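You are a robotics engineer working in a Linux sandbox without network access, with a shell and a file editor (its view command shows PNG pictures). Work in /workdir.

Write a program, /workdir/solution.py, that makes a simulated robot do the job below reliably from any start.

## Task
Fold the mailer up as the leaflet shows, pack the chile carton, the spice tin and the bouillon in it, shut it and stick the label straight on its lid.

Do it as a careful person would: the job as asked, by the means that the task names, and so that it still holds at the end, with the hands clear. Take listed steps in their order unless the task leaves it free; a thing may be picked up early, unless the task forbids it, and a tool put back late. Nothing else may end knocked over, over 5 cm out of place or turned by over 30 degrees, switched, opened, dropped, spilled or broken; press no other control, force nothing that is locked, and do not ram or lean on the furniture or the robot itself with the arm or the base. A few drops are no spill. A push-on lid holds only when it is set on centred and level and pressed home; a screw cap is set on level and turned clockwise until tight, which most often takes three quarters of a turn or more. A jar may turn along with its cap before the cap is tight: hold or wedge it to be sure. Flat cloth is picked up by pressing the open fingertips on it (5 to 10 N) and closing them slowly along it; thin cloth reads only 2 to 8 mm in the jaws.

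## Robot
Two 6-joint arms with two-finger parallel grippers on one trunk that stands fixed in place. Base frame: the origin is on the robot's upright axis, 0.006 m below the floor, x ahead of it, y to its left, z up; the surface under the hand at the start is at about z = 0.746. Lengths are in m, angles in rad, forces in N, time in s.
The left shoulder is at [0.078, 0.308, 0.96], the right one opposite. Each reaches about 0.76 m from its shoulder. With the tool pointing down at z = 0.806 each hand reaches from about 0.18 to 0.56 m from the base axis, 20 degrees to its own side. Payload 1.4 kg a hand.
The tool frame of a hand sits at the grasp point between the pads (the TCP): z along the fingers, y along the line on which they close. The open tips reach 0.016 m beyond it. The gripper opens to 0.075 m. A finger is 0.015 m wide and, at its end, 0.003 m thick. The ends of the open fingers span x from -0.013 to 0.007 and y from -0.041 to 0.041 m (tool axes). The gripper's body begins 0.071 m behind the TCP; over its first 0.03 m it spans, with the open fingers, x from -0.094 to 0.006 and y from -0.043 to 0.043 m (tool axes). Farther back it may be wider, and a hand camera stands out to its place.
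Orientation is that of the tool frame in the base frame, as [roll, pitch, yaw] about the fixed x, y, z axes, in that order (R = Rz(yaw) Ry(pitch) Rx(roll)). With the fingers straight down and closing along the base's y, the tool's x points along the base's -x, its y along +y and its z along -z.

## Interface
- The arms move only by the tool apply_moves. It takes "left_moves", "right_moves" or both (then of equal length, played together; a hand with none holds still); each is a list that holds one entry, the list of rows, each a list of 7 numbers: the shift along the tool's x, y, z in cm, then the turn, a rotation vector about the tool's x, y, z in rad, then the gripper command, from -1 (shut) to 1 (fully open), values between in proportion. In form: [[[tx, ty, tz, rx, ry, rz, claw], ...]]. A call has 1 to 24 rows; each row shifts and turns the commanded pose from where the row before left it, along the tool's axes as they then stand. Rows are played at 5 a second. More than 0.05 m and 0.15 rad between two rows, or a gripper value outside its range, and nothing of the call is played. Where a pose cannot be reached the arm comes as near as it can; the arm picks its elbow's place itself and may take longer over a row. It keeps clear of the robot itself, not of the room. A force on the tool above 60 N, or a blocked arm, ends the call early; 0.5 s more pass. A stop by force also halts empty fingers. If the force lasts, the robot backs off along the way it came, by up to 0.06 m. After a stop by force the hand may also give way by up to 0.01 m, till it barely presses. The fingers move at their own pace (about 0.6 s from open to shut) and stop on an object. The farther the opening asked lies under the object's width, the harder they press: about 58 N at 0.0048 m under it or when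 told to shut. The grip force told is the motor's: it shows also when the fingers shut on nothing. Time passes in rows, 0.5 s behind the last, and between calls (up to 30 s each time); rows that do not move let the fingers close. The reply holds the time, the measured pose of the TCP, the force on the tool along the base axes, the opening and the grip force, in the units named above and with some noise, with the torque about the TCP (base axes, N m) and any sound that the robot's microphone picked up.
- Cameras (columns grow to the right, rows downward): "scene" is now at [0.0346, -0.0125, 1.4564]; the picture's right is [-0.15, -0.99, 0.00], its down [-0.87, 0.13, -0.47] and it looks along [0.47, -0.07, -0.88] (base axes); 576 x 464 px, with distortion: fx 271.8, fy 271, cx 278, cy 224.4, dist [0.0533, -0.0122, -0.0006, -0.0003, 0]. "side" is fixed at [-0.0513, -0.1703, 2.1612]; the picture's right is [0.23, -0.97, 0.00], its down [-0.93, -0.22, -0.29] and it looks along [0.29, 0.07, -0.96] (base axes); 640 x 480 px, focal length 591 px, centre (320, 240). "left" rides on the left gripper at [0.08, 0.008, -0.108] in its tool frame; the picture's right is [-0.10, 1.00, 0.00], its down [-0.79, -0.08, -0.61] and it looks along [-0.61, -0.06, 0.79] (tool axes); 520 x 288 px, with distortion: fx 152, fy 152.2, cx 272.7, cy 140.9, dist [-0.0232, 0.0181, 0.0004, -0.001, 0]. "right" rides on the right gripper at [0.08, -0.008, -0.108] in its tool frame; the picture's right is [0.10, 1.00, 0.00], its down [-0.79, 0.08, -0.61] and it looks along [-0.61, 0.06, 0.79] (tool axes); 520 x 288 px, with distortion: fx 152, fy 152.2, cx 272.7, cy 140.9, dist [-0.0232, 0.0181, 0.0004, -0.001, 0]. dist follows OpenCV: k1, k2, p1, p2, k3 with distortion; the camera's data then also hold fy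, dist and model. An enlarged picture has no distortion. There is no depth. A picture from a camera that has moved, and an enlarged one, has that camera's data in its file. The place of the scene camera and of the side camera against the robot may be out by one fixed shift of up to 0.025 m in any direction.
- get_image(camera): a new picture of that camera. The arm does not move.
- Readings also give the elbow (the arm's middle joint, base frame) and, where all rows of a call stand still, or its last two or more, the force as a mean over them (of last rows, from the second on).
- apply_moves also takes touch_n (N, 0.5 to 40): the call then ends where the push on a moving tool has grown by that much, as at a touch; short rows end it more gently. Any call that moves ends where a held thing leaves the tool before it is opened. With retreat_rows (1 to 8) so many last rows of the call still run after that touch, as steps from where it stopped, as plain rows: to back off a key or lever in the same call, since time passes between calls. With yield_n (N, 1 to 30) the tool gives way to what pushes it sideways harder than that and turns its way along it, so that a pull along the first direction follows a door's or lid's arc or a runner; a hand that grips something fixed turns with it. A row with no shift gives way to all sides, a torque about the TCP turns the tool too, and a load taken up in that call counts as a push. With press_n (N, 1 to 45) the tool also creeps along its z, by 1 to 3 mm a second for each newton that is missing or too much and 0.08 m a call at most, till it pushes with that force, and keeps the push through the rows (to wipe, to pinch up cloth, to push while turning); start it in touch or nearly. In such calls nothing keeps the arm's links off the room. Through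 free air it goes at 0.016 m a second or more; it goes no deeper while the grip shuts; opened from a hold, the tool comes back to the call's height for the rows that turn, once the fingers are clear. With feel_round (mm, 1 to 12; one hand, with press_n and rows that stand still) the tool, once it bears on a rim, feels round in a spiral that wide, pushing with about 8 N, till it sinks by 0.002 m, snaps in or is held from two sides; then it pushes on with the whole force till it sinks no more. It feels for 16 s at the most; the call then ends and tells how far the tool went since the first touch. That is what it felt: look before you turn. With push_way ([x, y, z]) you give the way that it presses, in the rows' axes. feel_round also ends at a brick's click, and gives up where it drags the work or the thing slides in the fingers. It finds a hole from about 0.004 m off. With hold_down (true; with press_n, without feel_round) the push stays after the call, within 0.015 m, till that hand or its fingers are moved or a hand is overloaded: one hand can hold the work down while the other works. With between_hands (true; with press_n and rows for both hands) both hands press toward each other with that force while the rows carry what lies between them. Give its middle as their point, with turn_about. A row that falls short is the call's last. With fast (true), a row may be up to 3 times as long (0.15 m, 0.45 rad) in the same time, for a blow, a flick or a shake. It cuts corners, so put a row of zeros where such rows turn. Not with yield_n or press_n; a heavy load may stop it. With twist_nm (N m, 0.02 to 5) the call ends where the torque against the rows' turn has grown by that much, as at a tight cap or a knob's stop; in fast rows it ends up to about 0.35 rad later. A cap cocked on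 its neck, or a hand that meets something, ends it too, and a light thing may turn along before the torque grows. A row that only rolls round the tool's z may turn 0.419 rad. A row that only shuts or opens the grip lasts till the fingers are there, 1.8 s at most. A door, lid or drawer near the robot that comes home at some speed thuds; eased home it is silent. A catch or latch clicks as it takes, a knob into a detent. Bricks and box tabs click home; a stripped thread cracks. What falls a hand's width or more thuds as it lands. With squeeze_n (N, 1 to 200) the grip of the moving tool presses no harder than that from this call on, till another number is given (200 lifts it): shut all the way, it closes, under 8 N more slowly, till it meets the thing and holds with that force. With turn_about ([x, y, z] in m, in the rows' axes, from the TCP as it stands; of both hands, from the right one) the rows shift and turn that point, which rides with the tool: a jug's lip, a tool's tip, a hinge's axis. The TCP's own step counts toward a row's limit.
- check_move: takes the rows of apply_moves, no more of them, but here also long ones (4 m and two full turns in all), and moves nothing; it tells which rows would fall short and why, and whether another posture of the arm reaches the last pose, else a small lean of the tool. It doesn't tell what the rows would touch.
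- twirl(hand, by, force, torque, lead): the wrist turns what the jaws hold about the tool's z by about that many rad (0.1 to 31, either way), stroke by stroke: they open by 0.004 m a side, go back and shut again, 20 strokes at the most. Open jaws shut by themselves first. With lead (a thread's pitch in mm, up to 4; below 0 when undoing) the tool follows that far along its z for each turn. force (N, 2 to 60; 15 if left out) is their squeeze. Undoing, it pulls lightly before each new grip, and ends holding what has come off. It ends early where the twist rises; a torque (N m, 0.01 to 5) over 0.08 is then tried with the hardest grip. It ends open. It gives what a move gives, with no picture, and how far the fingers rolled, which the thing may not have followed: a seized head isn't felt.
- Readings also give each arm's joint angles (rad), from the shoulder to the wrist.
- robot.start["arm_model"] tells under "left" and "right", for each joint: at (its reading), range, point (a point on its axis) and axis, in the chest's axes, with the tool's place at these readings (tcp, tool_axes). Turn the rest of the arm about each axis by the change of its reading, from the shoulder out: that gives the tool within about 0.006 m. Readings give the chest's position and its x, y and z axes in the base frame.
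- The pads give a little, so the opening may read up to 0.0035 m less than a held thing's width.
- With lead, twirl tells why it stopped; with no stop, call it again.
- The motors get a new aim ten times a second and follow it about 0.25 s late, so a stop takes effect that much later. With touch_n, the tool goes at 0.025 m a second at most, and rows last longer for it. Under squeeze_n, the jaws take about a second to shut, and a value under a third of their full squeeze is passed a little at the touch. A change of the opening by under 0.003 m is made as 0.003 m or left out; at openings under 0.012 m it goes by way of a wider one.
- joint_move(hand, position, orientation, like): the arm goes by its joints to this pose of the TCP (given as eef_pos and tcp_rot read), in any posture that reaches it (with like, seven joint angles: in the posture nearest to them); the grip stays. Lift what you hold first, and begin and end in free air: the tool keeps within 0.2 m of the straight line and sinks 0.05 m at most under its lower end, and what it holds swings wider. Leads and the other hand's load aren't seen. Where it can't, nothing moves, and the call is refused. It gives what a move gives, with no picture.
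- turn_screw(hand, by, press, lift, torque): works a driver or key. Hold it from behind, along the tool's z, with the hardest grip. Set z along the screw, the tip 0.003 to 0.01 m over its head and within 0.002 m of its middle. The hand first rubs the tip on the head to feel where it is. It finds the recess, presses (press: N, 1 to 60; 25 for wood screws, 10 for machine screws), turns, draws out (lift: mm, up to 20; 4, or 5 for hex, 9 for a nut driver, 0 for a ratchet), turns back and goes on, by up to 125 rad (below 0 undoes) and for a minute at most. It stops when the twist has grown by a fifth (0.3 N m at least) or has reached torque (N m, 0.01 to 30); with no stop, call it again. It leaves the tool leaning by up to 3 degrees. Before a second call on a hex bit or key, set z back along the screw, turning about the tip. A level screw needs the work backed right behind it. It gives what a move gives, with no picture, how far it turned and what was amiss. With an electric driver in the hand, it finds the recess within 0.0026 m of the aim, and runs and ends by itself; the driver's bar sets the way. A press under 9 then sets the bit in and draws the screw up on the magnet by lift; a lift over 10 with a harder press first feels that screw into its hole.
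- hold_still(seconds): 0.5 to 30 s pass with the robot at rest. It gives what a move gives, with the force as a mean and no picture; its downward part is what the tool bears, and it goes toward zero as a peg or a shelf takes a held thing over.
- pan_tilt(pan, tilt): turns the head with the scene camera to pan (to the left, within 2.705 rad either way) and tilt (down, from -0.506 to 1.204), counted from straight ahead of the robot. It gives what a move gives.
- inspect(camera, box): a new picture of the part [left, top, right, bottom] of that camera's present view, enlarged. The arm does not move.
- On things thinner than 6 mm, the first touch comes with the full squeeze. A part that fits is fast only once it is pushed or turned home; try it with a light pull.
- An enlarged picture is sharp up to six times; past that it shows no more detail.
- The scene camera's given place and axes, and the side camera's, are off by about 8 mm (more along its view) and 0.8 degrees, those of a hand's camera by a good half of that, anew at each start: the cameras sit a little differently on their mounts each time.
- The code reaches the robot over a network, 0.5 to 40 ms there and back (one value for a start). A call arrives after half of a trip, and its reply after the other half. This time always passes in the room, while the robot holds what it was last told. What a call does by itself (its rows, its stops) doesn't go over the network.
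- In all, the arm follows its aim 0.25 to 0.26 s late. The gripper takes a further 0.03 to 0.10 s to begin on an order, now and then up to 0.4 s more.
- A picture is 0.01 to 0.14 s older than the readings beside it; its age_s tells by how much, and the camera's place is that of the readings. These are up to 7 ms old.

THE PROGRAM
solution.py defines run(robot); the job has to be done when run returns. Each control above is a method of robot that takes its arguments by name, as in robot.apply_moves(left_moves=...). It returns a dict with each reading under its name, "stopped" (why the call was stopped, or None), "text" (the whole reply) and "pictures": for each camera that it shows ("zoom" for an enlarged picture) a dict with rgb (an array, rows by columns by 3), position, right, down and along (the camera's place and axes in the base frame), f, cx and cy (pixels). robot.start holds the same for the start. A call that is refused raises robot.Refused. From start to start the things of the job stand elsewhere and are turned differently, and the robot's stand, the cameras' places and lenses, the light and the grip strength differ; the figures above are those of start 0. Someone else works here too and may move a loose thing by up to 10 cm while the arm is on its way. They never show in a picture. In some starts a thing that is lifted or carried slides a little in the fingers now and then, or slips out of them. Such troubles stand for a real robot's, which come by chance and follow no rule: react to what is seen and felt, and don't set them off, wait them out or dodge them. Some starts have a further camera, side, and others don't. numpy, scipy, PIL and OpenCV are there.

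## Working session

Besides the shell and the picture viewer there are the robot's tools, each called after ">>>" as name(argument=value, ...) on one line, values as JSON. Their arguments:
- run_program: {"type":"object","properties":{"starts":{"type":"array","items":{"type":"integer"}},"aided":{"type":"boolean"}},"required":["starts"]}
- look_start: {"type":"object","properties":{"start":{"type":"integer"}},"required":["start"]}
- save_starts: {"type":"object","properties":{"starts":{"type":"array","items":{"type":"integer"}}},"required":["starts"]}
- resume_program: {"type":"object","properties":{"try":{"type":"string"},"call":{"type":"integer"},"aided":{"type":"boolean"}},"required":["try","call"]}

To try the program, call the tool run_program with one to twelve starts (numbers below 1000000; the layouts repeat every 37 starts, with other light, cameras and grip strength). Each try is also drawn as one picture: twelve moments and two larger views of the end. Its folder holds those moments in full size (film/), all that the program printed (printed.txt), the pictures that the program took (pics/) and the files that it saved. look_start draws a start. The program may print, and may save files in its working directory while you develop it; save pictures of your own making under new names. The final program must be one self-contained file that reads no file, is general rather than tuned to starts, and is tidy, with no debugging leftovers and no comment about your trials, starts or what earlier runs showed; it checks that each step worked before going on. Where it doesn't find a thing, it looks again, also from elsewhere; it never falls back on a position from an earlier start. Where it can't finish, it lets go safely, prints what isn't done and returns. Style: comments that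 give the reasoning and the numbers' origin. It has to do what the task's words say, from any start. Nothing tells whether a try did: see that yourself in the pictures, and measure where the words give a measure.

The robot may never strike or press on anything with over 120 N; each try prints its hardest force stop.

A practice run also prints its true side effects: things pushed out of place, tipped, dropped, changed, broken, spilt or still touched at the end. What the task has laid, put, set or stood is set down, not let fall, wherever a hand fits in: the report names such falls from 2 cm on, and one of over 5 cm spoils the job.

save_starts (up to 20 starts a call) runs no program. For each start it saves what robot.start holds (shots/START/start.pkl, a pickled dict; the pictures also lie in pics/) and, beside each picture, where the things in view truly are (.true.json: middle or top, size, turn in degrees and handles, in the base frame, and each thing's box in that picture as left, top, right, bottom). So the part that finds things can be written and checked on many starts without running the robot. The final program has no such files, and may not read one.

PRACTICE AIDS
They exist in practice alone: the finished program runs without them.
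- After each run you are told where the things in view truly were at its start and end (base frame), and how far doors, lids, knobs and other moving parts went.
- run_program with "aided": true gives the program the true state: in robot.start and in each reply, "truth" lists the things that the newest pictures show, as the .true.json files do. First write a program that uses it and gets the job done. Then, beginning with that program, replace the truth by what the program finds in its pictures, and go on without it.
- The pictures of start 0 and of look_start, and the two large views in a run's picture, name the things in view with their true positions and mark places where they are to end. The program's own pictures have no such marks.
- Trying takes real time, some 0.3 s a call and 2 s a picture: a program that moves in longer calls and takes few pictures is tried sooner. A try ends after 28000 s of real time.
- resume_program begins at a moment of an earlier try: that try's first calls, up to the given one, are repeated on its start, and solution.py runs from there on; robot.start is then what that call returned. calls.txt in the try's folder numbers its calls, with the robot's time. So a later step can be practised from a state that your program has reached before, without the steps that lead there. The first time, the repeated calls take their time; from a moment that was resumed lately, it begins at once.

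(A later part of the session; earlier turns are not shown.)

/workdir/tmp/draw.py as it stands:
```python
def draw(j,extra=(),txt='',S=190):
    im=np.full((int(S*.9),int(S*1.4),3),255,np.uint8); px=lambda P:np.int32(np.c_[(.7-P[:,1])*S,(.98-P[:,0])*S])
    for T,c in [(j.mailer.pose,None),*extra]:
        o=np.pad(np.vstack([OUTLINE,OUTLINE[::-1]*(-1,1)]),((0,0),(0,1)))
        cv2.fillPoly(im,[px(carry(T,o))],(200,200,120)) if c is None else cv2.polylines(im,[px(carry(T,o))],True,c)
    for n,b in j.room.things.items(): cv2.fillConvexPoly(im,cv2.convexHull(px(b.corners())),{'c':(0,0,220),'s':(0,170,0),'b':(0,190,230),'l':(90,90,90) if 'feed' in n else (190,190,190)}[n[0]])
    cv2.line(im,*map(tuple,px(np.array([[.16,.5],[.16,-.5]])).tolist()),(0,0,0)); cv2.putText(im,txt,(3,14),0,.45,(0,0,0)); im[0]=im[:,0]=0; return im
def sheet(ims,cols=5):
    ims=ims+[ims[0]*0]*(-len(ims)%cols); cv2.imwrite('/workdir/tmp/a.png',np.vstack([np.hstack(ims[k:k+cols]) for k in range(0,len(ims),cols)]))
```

```bash
cd /workdir; cat src/49_place.py; cat src/70_run.py
```

```text
# ----------------------------------------------------- making room for the work

PANEL_MARKS = {name: np.vstack([PANEL_DOTS[name][::2], *(np.linspace(a, b, int(np.linalg.norm(b - a) / 0.02) + 1, endpoint=False)
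                                                         for a, b in zip(panel[3], np.roll(panel[3], 1, axis=0)))])
               for name, panel in PANELS.items()}
# Where fingers come down beside the blank to raise a wall.
LANDINGS = {"front wall": grid_mm((20, 50, 80), (-150,)), "back wall": grid_mm((-180, -215, -250), (175, 205, 235)),
            "left outer wall": grid_mm((-265,), (-20, 10, 40)), "right outer wall": grid_mm((265,), (-20, 10, 40))}
# Where a hand that folds the ears passes higher than a pack, but lower than the feeder's top.
EAR_ROOM = grid_mm((-180, 180), (0, 60, 120, 170))


def footprint(mailer):
    return np.vstack([carry(mailer.folded()[name], marks) for name, marks in PANEL_MARKS.items()]) * (1, 1, 0)


def work_area(mailer):
    """The table that has to be bare, in the mailer's frame."""
    return np.vstack([footprint(mailer), *(spots for name, spots in LANDINGS.items() if mailer.angles[name] < 70)])


def gap_to(thing, points):
    """From a thing to the nearest of some points on the table."""
    return min(thing.distance(points + up * EZ).min() for up in (5 * MM, 0.07))


def awkwardness(job, pose, area):
    """Both arms can do all their folds with the lid pointing away from the robot and the floor about 0.41 m ahead.
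    The feeder and the leaflet must stay where they are; a pack in the way only costs time."""
    x, y, yaw = place_of(pose)
    total = ((x - 0.412) / 0.022) ** 2 + (min(x - 0.375, 0) / 0.011) ** 4 + (y / 0.075) ** 2 + (wrap(yaw / DEG + 88, 360) / 6) ** 2
    for name, thing in job.room.things.items():
        gap = gap_to(thing, carry(pose, area if name in PACKS or job.mailer.angles["right back ear"] > 70 else np.vstack([area, EAR_ROOM])))
        total += 0.8 * (gap < 0.025) if name in PACKS else np.interp(gap, (-0.05, 0.012, 0.03, 0.09), (500, 10, 2, 0))
    return total


def choose_work_place(job, area):
    return min((on_table(x, y, yaw * DEG, job.mailer.pose[2, 3]) for x in np.arange(0.38, 0.435, 0.01)
                for y in np.arange(-0.15, 0.25, 0.015) for yaw in (-94, -88, -82, -76)), key=lambda pose: awkwardness(job, pose, area))


def clear_paths(job):
    """Ways to the work place, the clearest first."""
    def cost(path):
        points = np.vstack([carry(pose, marks) for pose in path[1:]])
        # The table ends about 0.15 m from the robot's axis, and card that hangs far over catches on its edge.
        return (len(path) + 2 * shortfall(points[:, 0], 110)
                + sum(shortfall(thing.distance(points), 20) * (0.05 if name in PACKS else 3) for name, thing in job.room.things.items()))

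    marks = footprint(job.mailer) + 5 * MM * EZ
    return sorted((slide_path(job.mailer.pose, job.work_place, bulge) for bulge in grid_mm(*[(-100, -50, 0, 50, 100)] * 2)[:, :2]), key=cost)


def grips_along(job, path):
    """The grips, one after the other, that would bring the blank to the end of a path if no pack were in the way; or none."""
    grips = []
    while len(path) > 1 and (grip := slide_grip(job, path, ignored=PACKS)):
        grips, path = grips + [grip], path[len(grip[job.left]) - 1:]
    return grips * (len(path) == 1)


def finger_marks(grips):
    """Where the fingers are lower than a pack in some grips of the blank."""
    steps, low = [edge.step(-6, 0) for grip in grips for edges in grip.values() for edge in edges], HAND_POINTS[:, 2] > -0.03
    return [carry(step.pose, (HAND_POINTS + step.opening * HAND_SPREAD)[low]) for step in steps]


def on_front_wall(mailer, arm, x, lean, radius=40, angle=None):
    """The pose of a hand that has the front wall between its fingers."""
    wall = mailer.pose @ mailer.folded(angle and {"front wall": angle})["front wall"]
    rot = turn(EZ, arm.sign * lean * DEG) @ pointing(EY, arm.sign * EX)
    return wall @ frame(rot, np.array([arm.sign * x, -66.5 - radius, 0]) * MM)


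def drag(job, path):
    """Once the front wall is up, it is the mailer's handle."""
    def dragging(arm):
        def make(x, lean):
            def at(pose, radius=38):
                return on_front_wall(Mailer(pose, job.mailer.angles), arm, x, lean, radius)

            return [Step(at(path[0], 85), opening=0.03), Step(at(path[0])), *(Step(at(pose), opening=0) for pose in path[::-2][::-1]),
                    Step(at(path[-1]), opening=0.03, rows=5), Step(at(path[-1], 85))]

        return Manoeuvre(arm, make, {"front wall": 50}, x=(15, 0, 60), lean=(15, 0, 38))

    manoeuvre = job.easiest(dragging(arm) for arm in (job.left, job.right))[1]
    arm, (above, on, *steps) = manoeuvre.arm, manoeuvre.steps()
    job.reach(arm, above)
    job.look_if_still()
    job.move(arm, [on], rest=0)
    job.grip(arm, 35)
    lag = (arm.pose - arm.goal)[:3, 3] * (1, 1, 0)
    *steps, last, opened, off = moved(steps, lag)
    job.move(arm, [*steps, last], pace=0.012)
    job.bear_on({arm: last}, {arm: np.eye(3)[:2]}, {})
    job.move(arm, [Step(arm.goal, opening=opened.opening, rows=5), off])
    arm.holding, job.mailer.pose = False, path[-1]


def making_room(job):
    """See where the things are now, bring the mailer to a good place, and move the packs out of the way."""
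    def bring():
        flat, paths = job.mailer.angles["front wall"] < 60, clear_paths(job)
        path, grips = next(((path, grips) for path in paths[:15] if flat and (grips := grips_along(job, path))), (paths[0], []))
        clear(np.vstack([*(carry(pose, footprint(job.mailer)) for pose in path[1:]), carry(job.work_place, area), *finger_marks(grips[:1])]))
        if not np.allclose(job.mailer.pose[:3, 3], path[0][:3, 3], atol=0.012):
            raise Trouble("the mailer has moved")
        if flat:
            slide_blank(job, slide_grip(job, path))
        else:
            drag(job, path)

    def is_placed():
        return (np.linalg.norm(place_of(inverse(job.work_place) @ job.mailer.pose) * (1, 1, 0.2)) < 0.016     # as near as the hands can bring it
                or awkwardness(job, job.mailer.pose, area) < awkwardness(job, job.work_place, area) + next(leeway))

    def clear(points):
        def is_clear(name):
            job.update(name)
            return gap_to(job.room.things[name], points) > 0.008

        for name in PACKS:
            if name in job.room.things and gap_to(job.room.things[name], points) < 0.008:
                insist(job, f"move the {name} out of the way", lambda: is_clear(name), lambda: set_aside(job, name, points), tries=5)

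    for name in sorted(job.room.things.keys() - {"leaflet"}):
        job.update(name)
    area, leeway = work_area(job.mailer), iter((1.7, 1.7, 1.7, 1.7, 3, 5, 8, 11, 15))      # in the end a poorer place has to do
    job.work_place = choose_work_place(job, area)
    insist(job, "bring the mailer within reach", is_placed, bring, tries=8)
    clear(carry(job.mailer.pose, area))


# ------------------------------------------------------------- the whole job

STAGES = {"finding the things": getting_ready, "the front wall": front_wall, "the back wall": back_wall, "the ears": ears,
          "the side walls": sides, "packing": packing, "shutting the lid": shutting, "the label": labelling,
          "pressing the lid home": keep_shut}


def carry_out(job, stage):
    """Each stage begins by seeing what is left to do, so one that fails may be begun anew."""
    try:
        stage(job)
    except Trouble as trouble:
        print(f"Trying once more: {trouble}.")
        job.withdraw(job.left, job.right)
        stage(job)


def run(robot):
    job, todo = Job(robot), dict(STAGES)
    try:
        for name, stage in STAGES.items():
            carry_out(job, stage)
            del todo[name]
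    except (Trouble, robot.Refused) as trouble:
        print(f"Giving up: {trouble}. Not done: {', '.join(todo)}.")
    for arm in (job.left, job.right):
        with suppress(Trouble):
            job.withdraw(arm)
```

```bash
cd /workdir; grep -n -v "^ *[0-9]\+ \|^$" runs/107_start107/log.txt | cut -c1-220 | head -50; head -c 1500 runs/107_start107/log.txt; ls runs/107_start107
```

```text
2:leaflet 0.85 755,-60,852
3:leaflet 0.47 744,70,852
7:calibrated on 36 shots
8:gauge 0,0,0 2
11:leaflet 0.85 737,-71,857
12:leaflet 0.47 730,27,857
17:== getting_ready call 102 t119 cpu9
22:place 38,24,-76
24:easiest l pack_pick -30,8,0 plate:11
49:plan r front_wall_lift x=40 ramp=14 lean=27 | plate:25 reach:50 (3s)
52:plan r front_wall_lift x=40 ramp=14 lean=33 | plate:25 reach:50 (3s)
53:travel strain attempt r 0,43,43 plate:43 reach:50
54:>> While trying to fold the front wall: that is out of reach.
62:plan r front_wall_lift x=40 ramp=14 lean=28 | plate:25 reach:50 (3s)
65:plan r front_wall_lift x=40 ramp=14 lean=32 | plate:25 reach:50 (3s)
66:travel strain attempt r 0,42,42 plate:42 reach:50
67:>> While trying to fold the front wall: that is out of reach.
75:plan r front_wall_lift x=40 ramp=14 lean=29 | plate:25 reach:49 (3s)
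78:plan r front_wall_lift x=40 ramp=14 lean=30 | plate:25 arm:5 reach:49 (3s)
79:travel strain attempt r 0,42,42 plate:42 reach:49
80:>> While trying to fold the front wall: that is out of reach.
88:plan r front_wall_lift x=40 ramp=14 lean=29 | plate:25 reach:49 (3s)
91:plan r front_wall_lift x=40 ramp=14 lean=34 | plate:25 reach:49 (3s)
92:travel strain attempt r 0,42,42 plate:42 reach:49
93:>> While trying to fold the front wall: that is out of reach.
101:plan r front_wall_lift x=40 ramp=14 lean=27 | plate:25 reach:49 (3s)
104:plan r front_wall_lift x=40 ramp=14 lean=33 | plate:25 reach:50 (3s)
105:travel strain attempt r 0,42,42 plate:42 reach:50
106:>> While trying to fold the front wall: that is out of reach.
114:plan r front_wall_lift x=40 ramp=14 lean=28 | plate:25 reach:49 (3s)
117:plan r front_wall_lift x=40 ramp=14 lean=32 | plate:25 reach:49 (3s)
118:travel strain attempt r 0,42,42 plate:42 reach:49
119:>> While trying to fold the front wall: that is out of reach.
127:plan r front_wall_lift x=40 ramp=14 lean=29 | plate:25 reach:49 (3s)
130:plan r front_wall_lift x=40 ramp=14 lean=30 | plate:25 arm:5 reach:49 (3s)
131:travel strain attempt r 0,43,43 plate:42 reach:49
132:>> While trying to fold the front wall: that is out of reach.
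140:plan r front_wall_lift x=40 ramp=14 lean=29 | plate:25 reach:49 (3s)
143:plan r front_wall_lift x=40 ramp=14 lean=34 | plate:25 reach:49 (3s)
144:travel strain attempt r 0,42,42 plate:42 reach:49
145:>> While trying to fold the front wall: that is out of reach.
147:>> Trying once more: could not fold the front wall.
160:plan r front_wall_lift x=40 ramp=14 lean=27 | plate:25 reach:49 (3s)
163:plan r front_wall_lift x=40 ramp=14 lean=33 | plate:25 reach:49 (3s)
164:travel strain attempt r 0,42,42 plate:42 reach:49
165:>> While trying to fold the front wall: that is out of reach.
173:plan r front_wall_lift x=40 ramp=14 lean=28 | plate:25 reach:49 (3s)
176:plan r front_wall_lift x=40 ramp=14 lean=34 | plate:25 reach:49 (3s)
177:travel strain attempt r 0,42,42 plate:42 reach:49
178:>> While trying to fold the front wall: that is out of reach.
1 survey travel | MAI257,107,747/-87/0 CAR297,568,754/-107/0 TIN222,402,754/-86/0 BOU300,-209,753/1/0 LAB448,-101,821/-102/0 FEE481,-108,783/-102/0
leaflet 0.85 755,-60,852
leaflet 0.47 744,70,852
8 recheck label feeder None True 0.98
9 seen 0.98 271,119,-87
87 seen 0.98 271,119,-87
calibrated on 36 shots
gauge 0,0,0 2
89 insist l-250,55,226 e0,1,-1 f0,0,-1 |
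91 insist r471,21,225 e0,-1,0 f1,0,0 |
leaflet 0.85 737,-71,857
leaflet 0.47 730,27,857
96 recheck label feeder None True 0.95 err 0,1,0/0
98 recheck chile carton None True 0.98 err -2,0,1/0
100 recheck spice tin None True 0.95 err -1,-1,0/0
102 recheck bouillon None True 0.98 err 1,-1,1/0
== getting_ready call 102 t119 cpu9
103 recheck bouillon None True 0.98 err 1,-1,1/0
104 recheck chile carton None True 0.98 err -2,0,1/0
105 recheck label feeder None True 0.99 err 0,1,0/0
106 recheck spice tin None True 0.95 err -1,-1,0/0
place 38,24,-76
107 recheck spice tin None True 0.95 err -1,-1,0/0
easiest l pack_pick -30,8,0 plate:11
111 recheck spice tin left True 0.95 err 0,0,0/1
112 picked_up l-298,-21,24 e0,-4,-2 f-1,0,1 |
116 picked_up l-298,-21,4 e-1,-4,0 f0,0,1 |
117 picked_up l-298,-21,4 e-1,-5,-1 f0,0,1 w47.6/14 | TIN217,403,754/-78/0
118 picked_up l-298,-21,29 e0,3,1 f1,0,-2 w47.6/14 | TIN224,402,782/-78/1
119 set_aside travel | TIN421,550,780/-78/1
120 set_aside l-437,185,3 e0,-1,1 f0,0,1 w47.6/14 | TIN420,551,754/-78/0
121 set_aside l-437,185,3 e0,-1,0 f0,0,2 |
122 set_aside l-437,185,3 e0,-1,0 f0,-1,2 |
123 set_ascalls.txt
film
film.png
getting_ready.pkl
lags.pkl
log.txt
look009.pkl
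look087.pkl
look093.pkl
look125.pkl
look129.pkl
look143.pkl
look153.pkl
look158.pkl
look168.pkl
look173.pkl
look183.pkl
look188.pkl
look198.pkl
look203.pkl
look213.pkl
look218.pkl
look228.pkl
look233.pkl
look243.pkl
look248.pkl
look258.pkl
look263.pkl
look279.pkl
look284.pkl
look294.pkl
look299.pkl
look309.pkl
look314.pkl
look324.pkl
look329.pkl
look339.pkl
look344.pkl
look354.pkl
look359.pkl
look369.pkl
look374.pkl
look384.pkl
look389.pkl
pics
printed.txt
s01.png
solution.py
```

```bash
cd /workdir; sed -n 30,66p runs/107_start107/log.txt | cut -c1-220; grep -n "def front_wall" -A48 src/50_fold.py | cut -c1-200 | head -150
```

```text
119 set_aside travel | TIN421,550,780/-78/1
120 set_aside l-437,185,3 e0,-1,1 f0,0,1 w47.6/14 | TIN420,551,754/-78/0
121 set_aside l-437,185,3 e0,-1,0 f0,0,2 |
122 set_aside l-437,185,3 e0,-1,0 f0,-1,2 |
123 set_aside l-437,185,88 e0,2,0 f0,0,-1 |
126 recheck spice tin None True 0.99 err -3,2,0/-0
130 slide_blank l-151,99,11 e-1,-1,-1 f0,0,2 r205,19,11 e1,-1,-3 f1,0,1 |
134 slide_blank l-150,99,2 e0,0,1 f-2,1,10 r204,19,2 e2,0,0 f0,2,9 |
135 slide_blank l-146,98,11 e0,0,-1 f-4,1,-2 w34.4/2 r200,20,11 e-3,2,1 f3,-1,-2 w72.4/2 | MAI257,108,747/-87/0 Lbe6 Ro2.6 Rt1.1
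137 slide_blank l-294,173,11 e0,-2,0 f-3,-3,1 w34.4/2 r60,157,11 e-4,0,5 f7,-5,1 w72.4/2 | MAI351,245,747/-77/0 Rt2.1 Ri1.8
138 slide_blank l-306,173,44 e0,2,-3 f0,0,-1 r72,157,44 e-1,-1,-3 f-1,1,-2 | MAI351,245,747/-78/0 Lbe1.3 Ro0.6
139 insist l-158,101,74 e0,2,-2 f0,1,-1 |
141 insist r211,17,74 e-1,1,-2 f0,0,-1 |
144 recheck bouillon None True 0.99 err 1,-1,1/0
145 recheck chile carton None True 0.98 err -2,0,1/0
146 recheck label feeder None True 0.99 err 0,1,0/0
147 recheck spice tin None None 0.98
148 recheck spice tin right None 0.00
149 recheck spice tin left True 0.92 err 0,2,0/-0
plan r front_wall_lift x=40 ramp=14 lean=27 | plate:25 reach:50 (3s)
151 hold l0,12,3 e0,-2,0 f0,-1,3 |
152 hold l0,12,3 e-2,-5,-5 f0,2,31 |
plan r front_wall_lift x=40 ramp=14 lean=33 | plate:25 reach:50 (3s)
travel strain attempt r 0,43,43 plate:43 reach:50
>> While trying to fold the front wall: that is out of reach.
154 insist l0,12,33 e1,4,0 f0,0,-2 |
159 recheck bouillon None True 0.99 err 1,-1,1/0
160 recheck chile carton None True 0.98 err -2,0,1/0
161 recheck label feeder None True 0.99 err 0,1,0/0
162 recheck spice tin None None 0.98
163 recheck spice tin right None 0.00
164 recheck spice tin left True 0.92 err 0,1,0/-0
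plan r front_wall_lift x=40 ramp=14 lean=28 | plate:25 reach:50 (3s)
166 hold l0,11,3 e1,-2,0 f-1,0,4 |
167 hold l0,11,3 e-2,-5,-5 f0,3,30 |
plan r front_wall_lift x=40 ramp=14 lean=32 | plate:25 reach:50 (3s)
travel strain attempt r 0,42,42 plate:42 reach:50
127:def front_wall_lift(job, arm):
128-    def edge_at(x):
129-        return Edge(job.mailer, (arm.sign * x, -129.4), EY, arm.sign * EX, fork=38, ramp=9)
130-
131-    def make(x, ramp, lean):
132-        def behind(angle, force, radius=None):
133-            # Friction keeps the edge at the very tip up to about 50 degrees, and a level push would only jam it there.
134-            # After that the tip draws toward the crease.
135-            run, rise = polar(radius or np.interp(angle, (0, 10, 40, 70), (62, 61, 56, 50)), angle)
136-            return edge_at(x).step(63 - run, rise, polar(force, np.interp(angle, (0, 25, 45, 70, 150), (-5, 32, 40, 24, -60))),
137-                                   np.interp(angle, (60, 100), (ramp, 10)), np.interp(angle, (25, 100), (0, lean)),
138-                                   5 if force and angle > 25 else 3, {"front wall": angle})
139-
140-        now = job.mailer.angles["front wall"]
141-        first = edge_at(x).step(-6, 30) if now < 5 else moved([behind(max(now - 20, 0), 0, 75)], 0.02 * EZ)[0]
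142-        # A crease that has been folded before resists fully only from where that ended.
143-        pushes = [behind(angle, np.interp(angle, (now, now / 0.58), (0, 5.8)) if now > 5 else 5.8)
144-                  for angle in (0, 10, 25, 40, 55, 70, 90, 110, 128) if angle > now - 25]
145-        # Past 145 degrees the ears would buckle.
146-        return [first, *pushes, *behind(144, 5.8).held(15), behind(115, 3), behind(90, 0), behind(70, 0), behind(66, 0, 85)]
147-
148-    def play(job, arm, steps):
149-        if job.mailer.angles["front wall"] < 5:
150-            steps = moved(steps, prise(job, arm, edge_at(fold.settings["x"]), (3.4, 2.7, 2)[fold.tries % 3], fold.tries))
151-            push_along(job, arm, steps[:5])
152-            del steps[:5]
153-        holder = job.other(arm)
154-        for step in steps:      # one by one, which gives the crease time to yield
155-            # On a slippery table the blank takes the holding hand along, unless that pulls as hard.
156-            pull = {holder: [Step(holder.goal, np.maximum(holder.push * EZ, -24) - step.push * (0.9, 0.9, 0))]}
157-            job.move_both({arm: [step]} | ({} if fold.tries % 2 and holder.push[2] < -26 else pull), rest=0)
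158-
159-    fold = Fold(arm, make, {"front wall": 40}, {"front wall": 83, "left front ear": -5, "right front ear": -5}, 72, play,
160-                x=(26, 24, 40), ramp=(22, 12, 24), lean=(25, 0, 35))
161-    return fold
162-
163-
164-def by_front_wall(job, arm, beside, upright=87, force=15):
165-    """A way to hold the mailer once its front wall is up. This also sets that wall almost upright:
166-    if it leant inward at all, the side walls would catch on it."""
167-    def make(x, lean):
168-        above, on = (on_front_wall(job.mailer, arm, x, lean, radius) for radius in (85, 36))
169-        return [Step(above, opening=0.03), Step(on), Step(on_front_wall(job.mailer, arm, x, lean, 36, upright), -force * EZ, 0.003)]
170-
171-    above, on, down = job.steps_for(Manoeuvre(arm, make, {"front wall": 50, "lid": 0}, x=(25, 0, 65), lean=(20, 0, 38)), beside)
172-    job.reach(arm, above)
173-    job.move(arm, [on], rest=0)
174-    job.grip(arm, 35)
175-    job.move(arm, [Step(shifted(down.pose, (arm.pose - on.pose)[:3, 3]), down.push, rows=3)])
--
425:def front_wall(job):
426-    making_room(job)
427-    # The arms keep clear of each other if the hand toward which the wall lies and faces folds it: a degree counts as 20 mm.
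428-    _, y, yaw = place_of(job.mailer.pose)
429-    arm = job.left if y > 0.02 * (yaw / DEG + 91) else job.right
430-    # The hold is in line with the push, or that would turn the blank.
431-    fold_in_turn(job, pressing((arm.sign * 20, *sorted((0, arm.sign * 30))), (10, -10, 28), 28), front_wall_lift(job, arm))
432-
433-
434-def back_wall(job):
435-    insist(job, "lift the back wall", lambda: job.mailer.angles["back wall"] > 22, lambda: start_back_wall(job), ["back wall", "left lid wing"])
436-    fold_in_turn(job, pressing((138, 125, 160), (0, -30, 30), 30), back_wall_push(job))
437-
438-
439-def ears(job):
440-    for arm in (job.right, job.left):
441-        fold_in_turn(job, pressing((0, -60, 60), (0, -35, 35), 20), *(ear_push(job, arm, end) for end in (-1, 1)))
442-
443-
444-def sides(job):
445-    for arm in (job.right, job.left):
446-        fold_in_turn(job, by_front_wall, side_lift(job, arm), back_wall_nudge(job, arm), side_roll(job, arm))
447-        locked = side_folds(arm, 90, 180) | {f"{arm.side} {end} ear": 90 for end in ("front", "back")}
448-        job.mailer.angles |= locked
449-        job.covered |= set(locked)
450-    job.mailer.angles |= {"front wall": 90, "back wall": 90}
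451-    job.covered |= {"front wall", "back wall"}
452-
453-
```

View /workdir/runs/107_start107/s01.png

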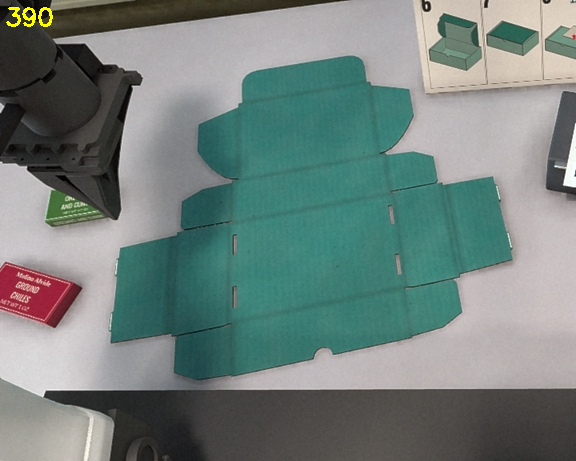

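```bash
cd /workdir; for d in runs/*_start33 runs/*_start70; do [ -f $d/log.txt ] || continue; echo "--- $d"; grep "^place\|^plan . front_wall_lift" $d/log.txt | head -5 | cut -c1-140; grep "slide_blank" $d/log.txt | grep -o "MAI[0-9,/-]*" | tail -1; grep "^==" $d/log.txt | tail -1; done 2>/dev/null | tail -70; sed -n 1,126p src/50_fold.py | cut -c1-170
```

```text
place 43,24,-76
== getting_ready call 103 t129 cpu9
--- runs/082_start33
place 43,24,-76
== getting_ready call 103 t127 cpu8
--- runs/084_start33
place 43,24,-76
place 42,24,-76
plan l front_wall_lift x=33 ramp=24 lean=26 | arm:51 pushing arm:14 (3s)
plan l front_wall_lift x=40 ramp=24 lean=26 | arm:15 pushing arm:10 (2s)
plan l front_wall_lift x=40 ramp=24 lean=29 | arm:7 pushing arm:9 (3s)
MAI421,239,747/-75/0
== labelling call 977 t1931 cpu206
--- runs/085_start33
place 38,24,-76
plan l front_wall_lift x=40 ramp=17 lean=26 | plate:17 arm:38 pushing arm:2 (4s)
plan l front_wall_lift x=40 ramp=17 lean=27 | plate:18 arm:39 pushing arm:2 (4s)
plan l front_wall_lift x=40 ramp=17 lean=26 | plate:16 arm:38 (5s)
place 39,24,-94
MAI355,244,747/-77/0
== labelling call 824 t1657 cpu266
--- runs/087_start70
place 38,24,-76
plan l front_wall_lift x=40 ramp=19 lean=27 | arm:12 (4s)
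plan l front_wall_lift x=40 ramp=16 lean=26 | arm:13 (4s)
MAI411,218,747/-75/0
== getting_ready call 102 t122 cpu11
--- runs/089_start70
place 38,24,-76
plan l front_wall_lift x=40 ramp=18 lean=25 | arm:17 (4s)
plan l front_wall_lift x=40 ramp=19 lean=25 | arm:8 (3s)
MAI381,240,747/-75/0
== getting_ready call 102 t122 cpu11
--- runs/092_start70
place 38,24,-76
plan l front_wall_lift x=40 ramp=14 lean=27 | plate:10 arm:5 (4s)
plan l front_wall_lift x=40 ramp=17 lean=26 | plate:18 arm:44 pushing arm:7 (4s)
plan l front_wall_lift x=40 ramp=16 lean=26 | plate:18 arm:44 pushing arm:7 (4s)
MAI355,245,747/-77/0
== front_wall call 292 t447 cpu52
--- runs/093_start70
place 38,24,-76
plan l front_wall_lift x=40 ramp=18 lean=27 | arm:18 (4s)
MAI407,202,747/-71/0
== getting_ready call 102 t122 cpu11
--- runs/095_start70
place 38,22,-76
plan l front_wall_lift x=40 ramp=16 lean=25 | plate:8 arm:17 (3s)
plan l front_wall_lift x=24 ramp=12 lean=25 | plate:34 (2s)
plan l front_wall_lift x=40 ramp=12 lean=25 | plate:38 arm:7 (2s)
plan l front_wall_lift x=24 ramp=12 lean=25 | plate:40 (2s)
MAI331,231,747/-77/0
== getting_ready call 102 t120 cpu8
--- runs/096_start70
place 38,22,-76
plan l front_wall_lift x=24 ramp=13 lean=23 | plate:13 (3s)
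plan l front_wall_lift x=40 ramp=14 lean=26 | plate:22 arm:20 pushing arm:5 (3s)
plan l front_wall_lift x=40 ramp=20 lean=27 | plate:8 arm:26 (3s)
plan l front_wall_lift x=40 ramp=17 lean=27 | arm:13 (3s)
MAI377,270,747/-79/0
== getting_ready call 102 t119 cpu8
--- runs/103_start70
place 38,22,-76
plan r front_wall_lift x=40 ramp=14 lean=35 | plate:34 reach:59 pushing arm:2 (3s)
plan r front_wall_lift x=40 ramp=14 lean=35 | plate:33 arm:3 reach:55 pushing arm:2 (3s)
plan r front_wall_lift x=40 ramp=14 lean=35 | plate:34 reach:54 pushing arm:2 (3s)
plan r front_wall_lift x=40 ramp=14 lean=35 | plate:33 arm:2 reach:45 pushing arm:1 (3s)
MAI350,246,747/-78/0
== lid_flaps call 871 t1526 cpu216
--- runs/104_start70
# ------------------------------------------------------- folding up the tray

# A crease springs back to about 0.58 of the angle at which it was held for some seconds. So each is folded to
# about 150 degrees to rest at 90. The steps below give mm and degrees in the mailer's frame, and forces in N.

class Fold(Manoeuvre):
    """A manoeuvre that is to leave some creases at these angles; the first of them at no less than `least`."""

    def __init__(self, arm, make, touch, leaves, least, play=Job.move, **free):
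        super().__init__(arm, make, touch, **free)
        self.leaves, self.least, self.play, self.crease = leaves, least, play, next(iter(leaves))
        self.tries = 0
        self.secure = lambda: True      # what else has to hold


def swaying(**leans):
    """Settings for a hand's lean at the start of a manoeuvre and at its end."""
    return leans | {"last_" + name: value for name, value in leans.items()}


def swayed(arm, leans, share):
    share = np.clip(share, 0, 1)
    return leaning(arm, *((1 - share) * leans[name] + share * leans["last_" + name] for name in ("out", "back", "spin")))


def pressing(x, y, force, height=0):
    """A way to hold the mailer: pressed on the table, where that is clear of the other hand's steps."""
    def hold(job, arm, beside):
        def make(x, y, out, back, spin):
            above, near, on = (job.mailer.hand((x, y, height + z), leaning(arm, out, back, spin)) for z in (30, 10, 3))
            return [Step(above, opening=0), Step(near, rows=2), Step(on, rows=3), Step(on, counter - force * EZ)]

        # The table's friction alone takes only about 9 N, so the hold also pulls against half of the other hand's push.
        pushes = np.array([NO_PUSH] + [step.push for step in beside if step.push is not None])
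        counter = (pushes.max(0) + pushes.min(0)) * (-0.5, -0.5, 0)
        touch = dict.fromkeys(PANELS, 15) if height else {}
        *steps, last = job.steps_for(Manoeuvre(arm, make, touch, x=x, y=y, out=(30, 0, 42), back=(15, -15, 35), spin=(0, -90, 130)), beside)
        job.reach(arm, steps[0])
        job.move(arm, steps[1:], rest=0)
        if arm.pose[2, 3] > arm.goal[2, 3] + 0.012:
            raise Trouble("something is in the holding hand's way")
        # The robot calls a press that needs too great a lead "blocked" and lets off: then press less.
        for less in (0, 5, 10):
            if not job.hands.move({arm: Step(arm.goal, last.push + less * EZ, rows=4)}):
                break

    return hold


def fold_in_turn(job, hold, *folds):
    """Make some folds with one hand while the other holds the mailer."""
    mailer, arm = job.mailer, folds[0].arm

    def left_to_do():
        return [fold for fold in folds if mailer.angles[fold.crease] < fold.least or not fold.secure()]

    def attempt():
        making_room(job)
        todo, before, steps = left_to_do(), dict(mailer.angles), []
        for fold in todo:
            steps += job.steps_for(fold)
            mailer.angles |= fold.leaves
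        mailer.angles = before
        job.steadying = job.other(arm)
        hold(job, job.steadying, steps)
        job.look_if_still()
        for fold in todo:
            first, *steps = job.steps_for(fold)
            job.reach(arm, first)
            fold.tries += 1
            fold.play(job, arm, steps)
            mailer.angles |= fold.leaves
            job.park(arm)
            if fold is not todo[-1]:
                job.look(fold.leaves)
            if fold in left_to_do():
                break

    insist(job, "fold the " + " and the ".join(dict.fromkeys(fold.crease for fold in folds)), lambda: not left_to_do(), attempt,
           [name for fold in folds for name in fold.leaves], tries=7 + len(folds))


def prise(job, arm, edge, lift, tries):
    """The tip is blunt and cannot wedge under flat card. So it lifts the edge by friction, by `lift` mm, and eases off:
    the crease's own friction then keeps the edge a good mm off the table, which is enough for the tip.
    Tells how far the table and the edge were felt to be from where they were expected."""
    def go(*steps, rest=0):
        job.move(arm, moved(steps, felt), rest=rest)
        return (arm.pose - arm.goal)[:3, 3]

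    def slide_in(rise, inward_force, upward_force):
        """The table's friction may hold the tip short of the edge: then it bears down less and less."""
        floor = arm.pose[2, 3]
        for upward_force in np.arange(upward_force, 7, 1.5):
            lag = go(edge.step(0, rise, (inward_force, upward_force)), rest=1)
            if lag @ inward > -0.5 * MM or arm.pose[2, 3] > floor + 2 * MM:
                break

    felt, inward, rise = np.zeros(3), job.mailer.way(edge.inward), -1
    felt += (go(edge.step(-3 - tries, 8), edge.step(-2 - tries, -2, (0, -1)), rest=2) - 2 * MM) * EZ
    slide_in(rise, 3.5, 0 if tries % 2 else -3)       # in some postures the tip rises as it goes in
    top = arm.pose[2, 3] + lift * MM
    while rise < lift + 8 and (short := (top - arm.pose[2, 3]) / MM) > 0.5:      # the joints stick, so go by the readings
        rise += max(short, 1.2)
        lag = go(edge.step(0, rise, (3.5, 0), rows=2))
    felt += np.clip(lag @ inward - 2 * MM, -4 * MM, 2 * MM) * inward
    go(edge.step(0, rise, rows=8), edge.step(-4.5, rise, rows=4), edge.step(-3.5, -2, (0, -1)))
    slide_in(-2, 5, -1)
    return felt


def push_along(job, arm, steps):
    """Work against a spring of uncertain force. Where the hand falls short it pushes harder from then on,
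    by the 0.2 N a mm with which the arms give way."""
    more = 0
    for step in steps:
        for _ in range(3):
            job.move(arm, [Step(step.pose, step.push + more * unit(step.push), rows=step.rows)])
            short = (step.pose - arm.pose)[:3, 3] @ unit(step.push) / MM
            if short < 2.5:
                break
            more += 0.2 * min(short, 6)
        if short < -22:      # nothing takes up the push
            raise Trouble("the finger has run ahead and may have slipped off")
```

```bash
cd /workdir; cat src/65_label.py | cut -c1-175
```

```text
# ----------------------------------------------------------------- the label

LABEL_PLACE = (20, 1)       # its middle on the lid (mm), from the leaflet's view from above
LID_TOP = 65


def lid_frame(mailer):
    """The mailer's frame as the shut lid has it: the back wall may lean a little."""
    return mailer.pose @ mailer.folded()["lid"] @ inverse(mailer.folded({"back wall": 90, "lid": 90})["lid"])


def label_transfer(job, arm, camera):
    """Take the label by its overhang, peel it off, set its far edge on the lid, and swing the rest down about that.
    The hand comes from the label's front, or slanting from a side; `camera` tells on which side its camera is."""
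    label = job.room.things["label feeder"].pose @ LABEL_ON_FEEDER

    def make(slant, bend, low, aside=0):
        def taking(share, opening, under=0, back=0):
            """Near the robot the hand cannot come level: then the lower finger bends the overhang up to meet the other.
            That finger may be some mm `under` the label's edge, and drawn `back`."""
            run, rise = polar(36, share * bend)
            edge = frame(turn(EX, -bend * DEG), np.array([0, -14 - run, rise]) * MM)
            return Step(label @ edge @ frame(pos=(0, -back * MM, opening / 2 - under * MM)) @ grip, None, opening, 3)

        def laying(pitch, chord, up=0):
            run, rise = polar(86, chord)
            tip = np.array([LABEL_PLACE[0] + aside, LABEL_PLACE[1] + 54 - run, LID_TOP + rise + up]) * MM
            return Step(lid @ frame(turn(EX, -pitch * DEG), tip) @ frame(pos=-0.013 * EY) @ grip, rows=4)

        lid = lid_frame(job.mailer)
        grip = frame(turn(EZ, slant * DEG) @ pointing(EY, camera * EX), np.array([slant / 6, 13 - abs(slant) / 18, 0]) * MM)
        opened = laying(low, 7).pose @ inverse(grip) @ frame(pos=0.008 * EZ) @ grip
        under = np.interp(bend, (50, 75), (9, 6))
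        return [taking(0, 0.056, under, 28), taking(0, 0.056, under, bend / 12), taking(0.5, 0.045), taking(0.9, 0.025), taking(1, 0),
                Step(shifted(taking(1, 0).pose, 0.11 * EZ), rows=12),
                laying(62, 70, 25), laying(62, 70), laying((62 + low) / 2, 50), laying(low, 28), laying(low, 7),
                Step(opened, opening=0.018, rows=3), Step(shifted(opened, job.mailer.way((0, -0.045, 0.01))), rows=5)]

    return Manoeuvre(arm, make, {"label feeder": 0, "lid": 10}, slant=(0, *sorted((-25 * camera, 80 * camera))), bend=(20, 10, 75), low=(32, 28, 62))


def label_pin(job, arm):
    """Hold the laid label down, or it would come off with the finger that its glue has touched."""
    def make(x, out, back, spin):
        above, on = (Mailer(lid_frame(job.mailer)).hand((LABEL_PLACE[0] + arm.sign * x, LABEL_PLACE[1] + 36, LID_TOP + z),
                                                        leaning(arm, out, back, spin)) for z in (25, 1))
        return [Step(above, opening=0), Step(on, rows=4), Step(on, -9 * EZ, rows=3)]

    return Manoeuvre(arm, make, {"lid": 30}, x=(10, 0, 25), out=(40, 10, 65), back=(0, -20, 20), spin=(40, -60, 130))


def label_dabbing(job, arm):
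    """Press the label on all along with both fingertips."""
    def make(back):
        steps = []
        for y in np.linspace(43, -43, 7):
            above, on = (Mailer(lid_frame(job.mailer)).hand((LABEL_PLACE[0], LABEL_PLACE[1] + y, LID_TOP + z), leaning(arm, 0, back)) for z in (9, 0))
            steps += [Step(above, rows=2), Step(on, rows=2), *Step(on, -10 * EZ, rows=3).held(0.8), Step(above, NO_PUSH, rows=3)]
        return [Step(shifted(steps[0].pose, 0.03 * EZ), opening=0.036), *steps]

    return Manoeuvre(arm, make, {"lid": 30}, back=(3, 0, 20))


def turn_box(job, pose):
    """Turn the shut box to a pose, between fingers at two opposite corners."""
    mailer, paths = job.mailer, {}
    for arm in (job.left, job.right):
        end = -arm.sign * np.sign(place_of(inverse(mailer.pose) @ pose)[2])
        above, near, on = job.steps_for(stop_finger(job, arm, end, arm.sign * 65))
        job.reach(arm, above)
        turned = [blend(mailer.pose, pose, share) @ inverse(mailer.pose) for share in np.linspace(0, 1, 6)]
        paths[arm] = [near, *(Step(change @ on.pose, rows=3) for change in turned), Step(turned[-1] @ near.pose, rows=3)]
    job.look_if_still()
    job.move_both(paths)
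    mailer.pose = pose


def plan_transfer(job):
    """The easiest transfer. If the wrist cannot roll far enough between feeder and lid, the box is first turned to suit."""
    things, feeder, pose, plans = job.room.things, job.room.things["label feeder"], job.mailer.pose, []
    things["label feeder"] = Block(feeder.pose, FEEDER_SIZE)        # for this plan the label is no obstacle
    for angle in (0, 18, -18, 32):
        if all(plan[0] > 5 + abs(angle) / 6 for plan in plans):
            job.mailer.pose = pose @ on_table(0, 0, angle * DEG)
            strain, transfer = job.easiest(label_transfer(job, arm, camera) for arm in (job.right, job.left) for camera in (1, -1))
            plans.append((strain + abs(angle) / 6, angle, job.mailer.pose, transfer))
    things["label feeder"], job.mailer.pose = feeder, pose
    _, angle, pose, transfer = min(plans, key=lambda plan: plan[0])
    if angle:
        turn_box(job, pose)
        job.withdraw(job.left, job.right)
        job.look()
    return transfer


def shove_feeder(job, side):
    """Push one front corner of the feeder back by 20 mm, with the shut fingers beside the label."""
    def pushing(arm):
        def make(out, back, spin):
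            return [Step(feeder.pose @ frame(leaning(arm, out, back, spin), np.array([50 * side, -y, z]) * MM), opening=0, rows=3)
                    for y, z in ((72, 80), (72, 24), (66, 24))]

        return Manoeuvre(arm, make, {"label feeder": 8}, out=(0, -40, 40), back=(0, -30, 30), spin=(0, -120, 120))

    feeder = job.room.things["label feeder"]
    manoeuvre, shift = job.easiest(pushing(arm) for arm in (job.left, job.right))[1], 0.025 * feeder.pose[:3, 1]
    arm, (above, near, on) = manoeuvre.arm, manoeuvre.steps()
    job.reach(arm, above)
    job.move(arm, [near, on], rest=0)
    push_along(job, arm, [Step(shifted(on.pose, share * shift), 2 * unit(shift), rows=2) for share in np.linspace(0.25, 1, 4)])
    feeder.pose = shifted(feeder.pose, shift / 2)
    job.move(arm, [Step(shifted(step.pose, shift), NO_PUSH, rows=3) for step in (near, above)])


def free_the_label(job):
    """The hand needs room between the robot and one front corner of the label. If there is too little, nudge the feeder."""
    def gaps():
        job.find("label feeder")
        return PLATE.distance(carry(job.room.things["label feeder"].label().pose, grid_mm((-60, 60), (-50,))))

    insist(job, "push the feeder back", lambda: gaps().max() > 0.07, lambda: shove_feeder(job, (-1, 1)[gaps().argmax()]), tries=5)


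def take_label(job):
    job.park(job.left, job.right)
    transfer = plan_transfer(job)
    arm, steps = transfer.arm, transfer.steps()
    job.travel(arm, steps[0].pose, steps[0].opening, rest=2)
    job.hands.settle(arm)
    if job.has_moved("label feeder", arm):
        raise Trouble("the feeder has moved")
    job.move(arm, steps[1:2])
    job.move(arm, steps[2:4])
    job.move(arm, steps[4:5], rest=5, squeeze_n=20)
    # The hand has not quite the label's middle, and its joints' friction will keep it some 3 mm outward over the lid.
    transfer.settings["aside"] = (arm.pose - arm.goal)[:3, 3] @ job.room.things["label feeder"].pose[:3, 0] / MM - 3 * arm.sign
    job.move(arm, steps[5:6])
    return transfer


def lay_label(job, transfer):
    arm, other = transfer.arm, job.other(transfer.arm)
    job.reach(arm, transfer.steps()[6])
    if job.recheck("label feeder"):
        print("The label has stayed on the feeder.")
        return
    job.look()
    steps = transfer.steps()
    job.move(arm, steps[6:7])
    job.hands.settle(arm)
    job.move(arm, steps[7:11])
    above, *pinning = job.steps_for(label_pin(job, other), steps[10:])
    job.reach(other, above)
    job.steadying = other
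    job.move(other, pinning)
    job.move(arm, steps[11:12])
    job.move(arm, steps[12:])
    job.park(arm)


def label_offset(job):
    """How far (m, m, rad) the label on the lid is from its place; None if there is none."""
    place = lid_frame(job.mailer) @ frame(pos=np.array([*LABEL_PLACE, LID_TOP]) * MM)
    lid = carry(lid_frame(job.mailer), grid_mm((-88, 88), (-60, 63), (LID_TOP,)))
    view = job.eyes.view(points=around(lid, 0.02))
    view.open *= view.paint([(lid, 1)])
    match, label = fit_shape(view, 1 - view.coloured("mailer"), place, LABEL_CORNERS)
    return place_of(inverse(place) @ label) if match > 0.7 else None


def labelling(job):
    def attempt():
        nonlocal transfer
        if not transfer:        # after trouble on the way, the label is still in the hand
            free_the_label(job)
            transfer = take_label(job)
        lay_label(job, transfer)
        transfer = None

    transfer = None
    job.hiding.append(grid_mm((-60, 75), (-58, 58), (LID_TOP,)))
    insist(job, "lay the label on the lid", lambda: label_offset(job) is not None, attempt, tries=5)
    dabbing = job.easiest(label_dabbing(job, arm) for arm in (job.left, job.right))[1]
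    insist(job, "press the label on", lambda: dabbing.performed, lambda: job.perform(dabbing), ["lid"])
    offset = label_offset(job)
    if offset is None or np.linalg.norm(offset[:2]) > 0.015 or abs(offset[2]) > 8 * DEG:
        raise Trouble("the label does not sit straight in its place")
```

```bash
cd /workdir; cat tmp/off.py; cat dry; ls tmp/dry* ; cat tmp/dry.py 2>/dev/null | head -80
```

```text
import glob,os,json
os.chdir('/workdir'); os.environ['OMP_NUM_THREADS']=os.environ['OPENBLAS_NUM_THREADS']='1'
exec(compile(''.join(open(f).read() for f in sorted(glob.glob('src/[0-9]*.py'))+['dev.py']),'<src>','exec'))
D.dry=True; D.keep=False
def ck(path):
    u=pickle.Unpickler(open('runs/'+path+'.pkl','rb')); u.persistent_load=lambda k:type('R',(),{'n':0})() if k=='robot' else globals()[k]
    D.job,n,D.M0,D.T0,D.truth=u.load(); return D.job
def pic(f):
    d=json.load(open(f[:-4]+'.json')); d['rgb']=np.array(Image.open(f).convert('RGB')); return d
def lookf(f):
    d,m,creases,unsure,true=pickle.load(open(f,'rb')); vs=[]
    for d in d if isinstance(d,list) else [d]:
        v=View.__new__(View); v.__dict__=d; vs.append(v)
        v.rgb=(cv2.imdecode(d['rgb'],1)/(v.white+1)).astype(np.float32); v.open=cv2.imdecode(d['open'],0)/np.float32(255)
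    return vs,Mailer(**m),creases,unsure,true and Mailer(**true)
def over(v,*masks):
    im=np.uint8(np.clip(v.rgb*210*(0.6+0.4*v.open[...,None]),0,255)).copy()
    for m,c in zip(masks,((255,0,0),(255,255,0),(0,0,255))): cv2.drawContours(im,cv2.findContours(np.uint8(m>.5),cv2.RETR_LIST,cv2.CHAIN_APPROX_NONE)[0],-1,c,1)
    return im
def raw(f): return next(c.cell_contents for c in f.__closure__ if c.cell_contents.__name__!='_')
#!/bin/bash
# ./dry "list of layouts" "[phases]" : offline dry run on two cores
python3 tmp/dry.py "list($1)[0::2]" "$2" > tmp/d0.txt 2>&1 & python3 tmp/dry.py "list($1)[1::2]" "$2" > tmp/d1.txt 2>&1; wait; cat tmp/d0.txt tmp/d1.txt | sort -n -s -k1,1 | cut -c1-${W:-250}
tmp/dry.py
tmp/dry_all.txt
tmp/dry_extra.py
exec(open('/workdir/tmp/hdr.py').read()); exec(open('tmp/draw.py').read())
OUT=[]
def say(*a,**k):
    t=' '.join(' '.join(map(str,a)).split())
    if not t.startswith('plan'): OUT.append(t.replace('travel strain','T'))
print_=print
def print(*a): OUT.append(' '.join(map(str,a)))
def rep(s,m,beside):
    W=s.strains(m.arm,m.steps(),m.touch,beside)
    if sum(W.values())>int(os.environ.get('S',13)): say(getattr(m.make,'func',m.make).__qualname__.split('.')[0],m.arm.side[0],*[f'{SHORT.get(k,k)}:{v:.0f}' for k,v in W.items() if v>3])
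@hook(Mover,'steps_for')
def _(old,s,m,beside=None): st=old(s,m,beside); rep(s,m,beside); return st
@hook(Mover,'easiest')
def _(old,s,ms):
    c,m=old(s,ms)
    if 'pack_pick' not in getattr(m.make,'func',m.make).__qualname__: rep(s,m,None)
    if 'label_tr' in getattr(m.make,'func',m.make).__qualname__: say('L',m.arm.side[0],ints(m.settings.values()))
    return c,m
@hook(Mover,'grip')
def _(old,s,arm,force):
    old(s,arm,force); near=[k for k in PACKS if k in s.room.things and s.room.things[k].distance(arm.goal[:3,3])<.005]
    if near: arm.width=PACKS[near[0]][1]
@hook(None,'set_aside')
def _(old,j,n,k): old(j,n,k); say('aside',n[0],ints(j.room.things[n].pose[:2,3],100))
@hook(Mover,'perform')
def _(old,s,m):
    old(s,m)
    if 'shove' in getattr(m.make,'func',m.make).__qualname__: st=m.steps(); b=s.room.things[next(iter(m.touch))]; b.pose=shifted(b.pose,(st[2].pose-st[1].pose)[:3,3]*.7); say('SHOVE')
@hook(None,'slide_blank')
def _(old,j,g): old(j,g); say('slide',ints(g[j.left][0].at[:2]),'>',ints(place_of(j.mailer.pose)*(100,100,1/DEG)))
@hook(None,"insist")
def _(old,j,what,done,act,creases=(),tries=3):
    for _ in range(tries):
        if done(): return
        act(); j.withdraw(j.left,j.right)
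    if not done(): raise Trouble(what)
@hook(None,'turn_box')
def _(old,j,p): old(j,p); say('TURN',ints(place_of(p)[2:]/DEG))
@hook(None,'lay_label')
def _(old,j,t): old(j,t); j.labelled=np.zeros(3)
def label_offset(j): return getattr(j,'labelled',None)
def boxed(j):
    j.mailer.angles|=BOX; j.work_place=j.mailer.pose=choose_work_place(j,work_area(j.mailer)); say('at',ints(place_of(j.mailer.pose)*(100,100,1/DEG)))
def packed(j):
    boxed(j); [j.room.things.pop(k) for k in PACKS]
def shut(j):
    packed(j); j.mailer.angles|={'lid':91,'tuck flap':90,'left lid wing':90,'right lid wing':90}
def dropped(j):
    boxed(j)
    for k,x,y in (('chile carton',-70,10),('bouillon',72,-20),('chile carton',-35,-18)):
        j.room.things[k]=Block(j.mailer.pose@frame(turn(EZ,1.6),(x*MM,y*MM,.01)),PACKS[k]); draw_along(j,k,j.mailer.way(((PACK_PLACES[k]-x)*MM,-y*MM,0))); j.withdraw(j.left,j.right); say('drew',k,x)
ims=[]
for n in eval(sys.argv[1]):
    t=time.time(); j=fake(None,n=n); OUT.clear(); D.seen.clear(); T=j.mailer.pose
    try:
        for f in eval(sys.argv[2]): f(j)
    except Trouble as e: OUT.append('FAIL '+str(e)+' @'+'/'.join(f.name for f in traceback.extract_tb(e.__traceback__) if f.name[0] not in '_<')[-70:])
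    print_(n,'; '.join(dict.fromkeys(OUT)),f'{time.time()-t:.0f}s',flush=True); ims.append(draw(j,[(T,(255,0,0))],str(n),150))
if len(sys.argv)>3: sheet(ims,6)
```

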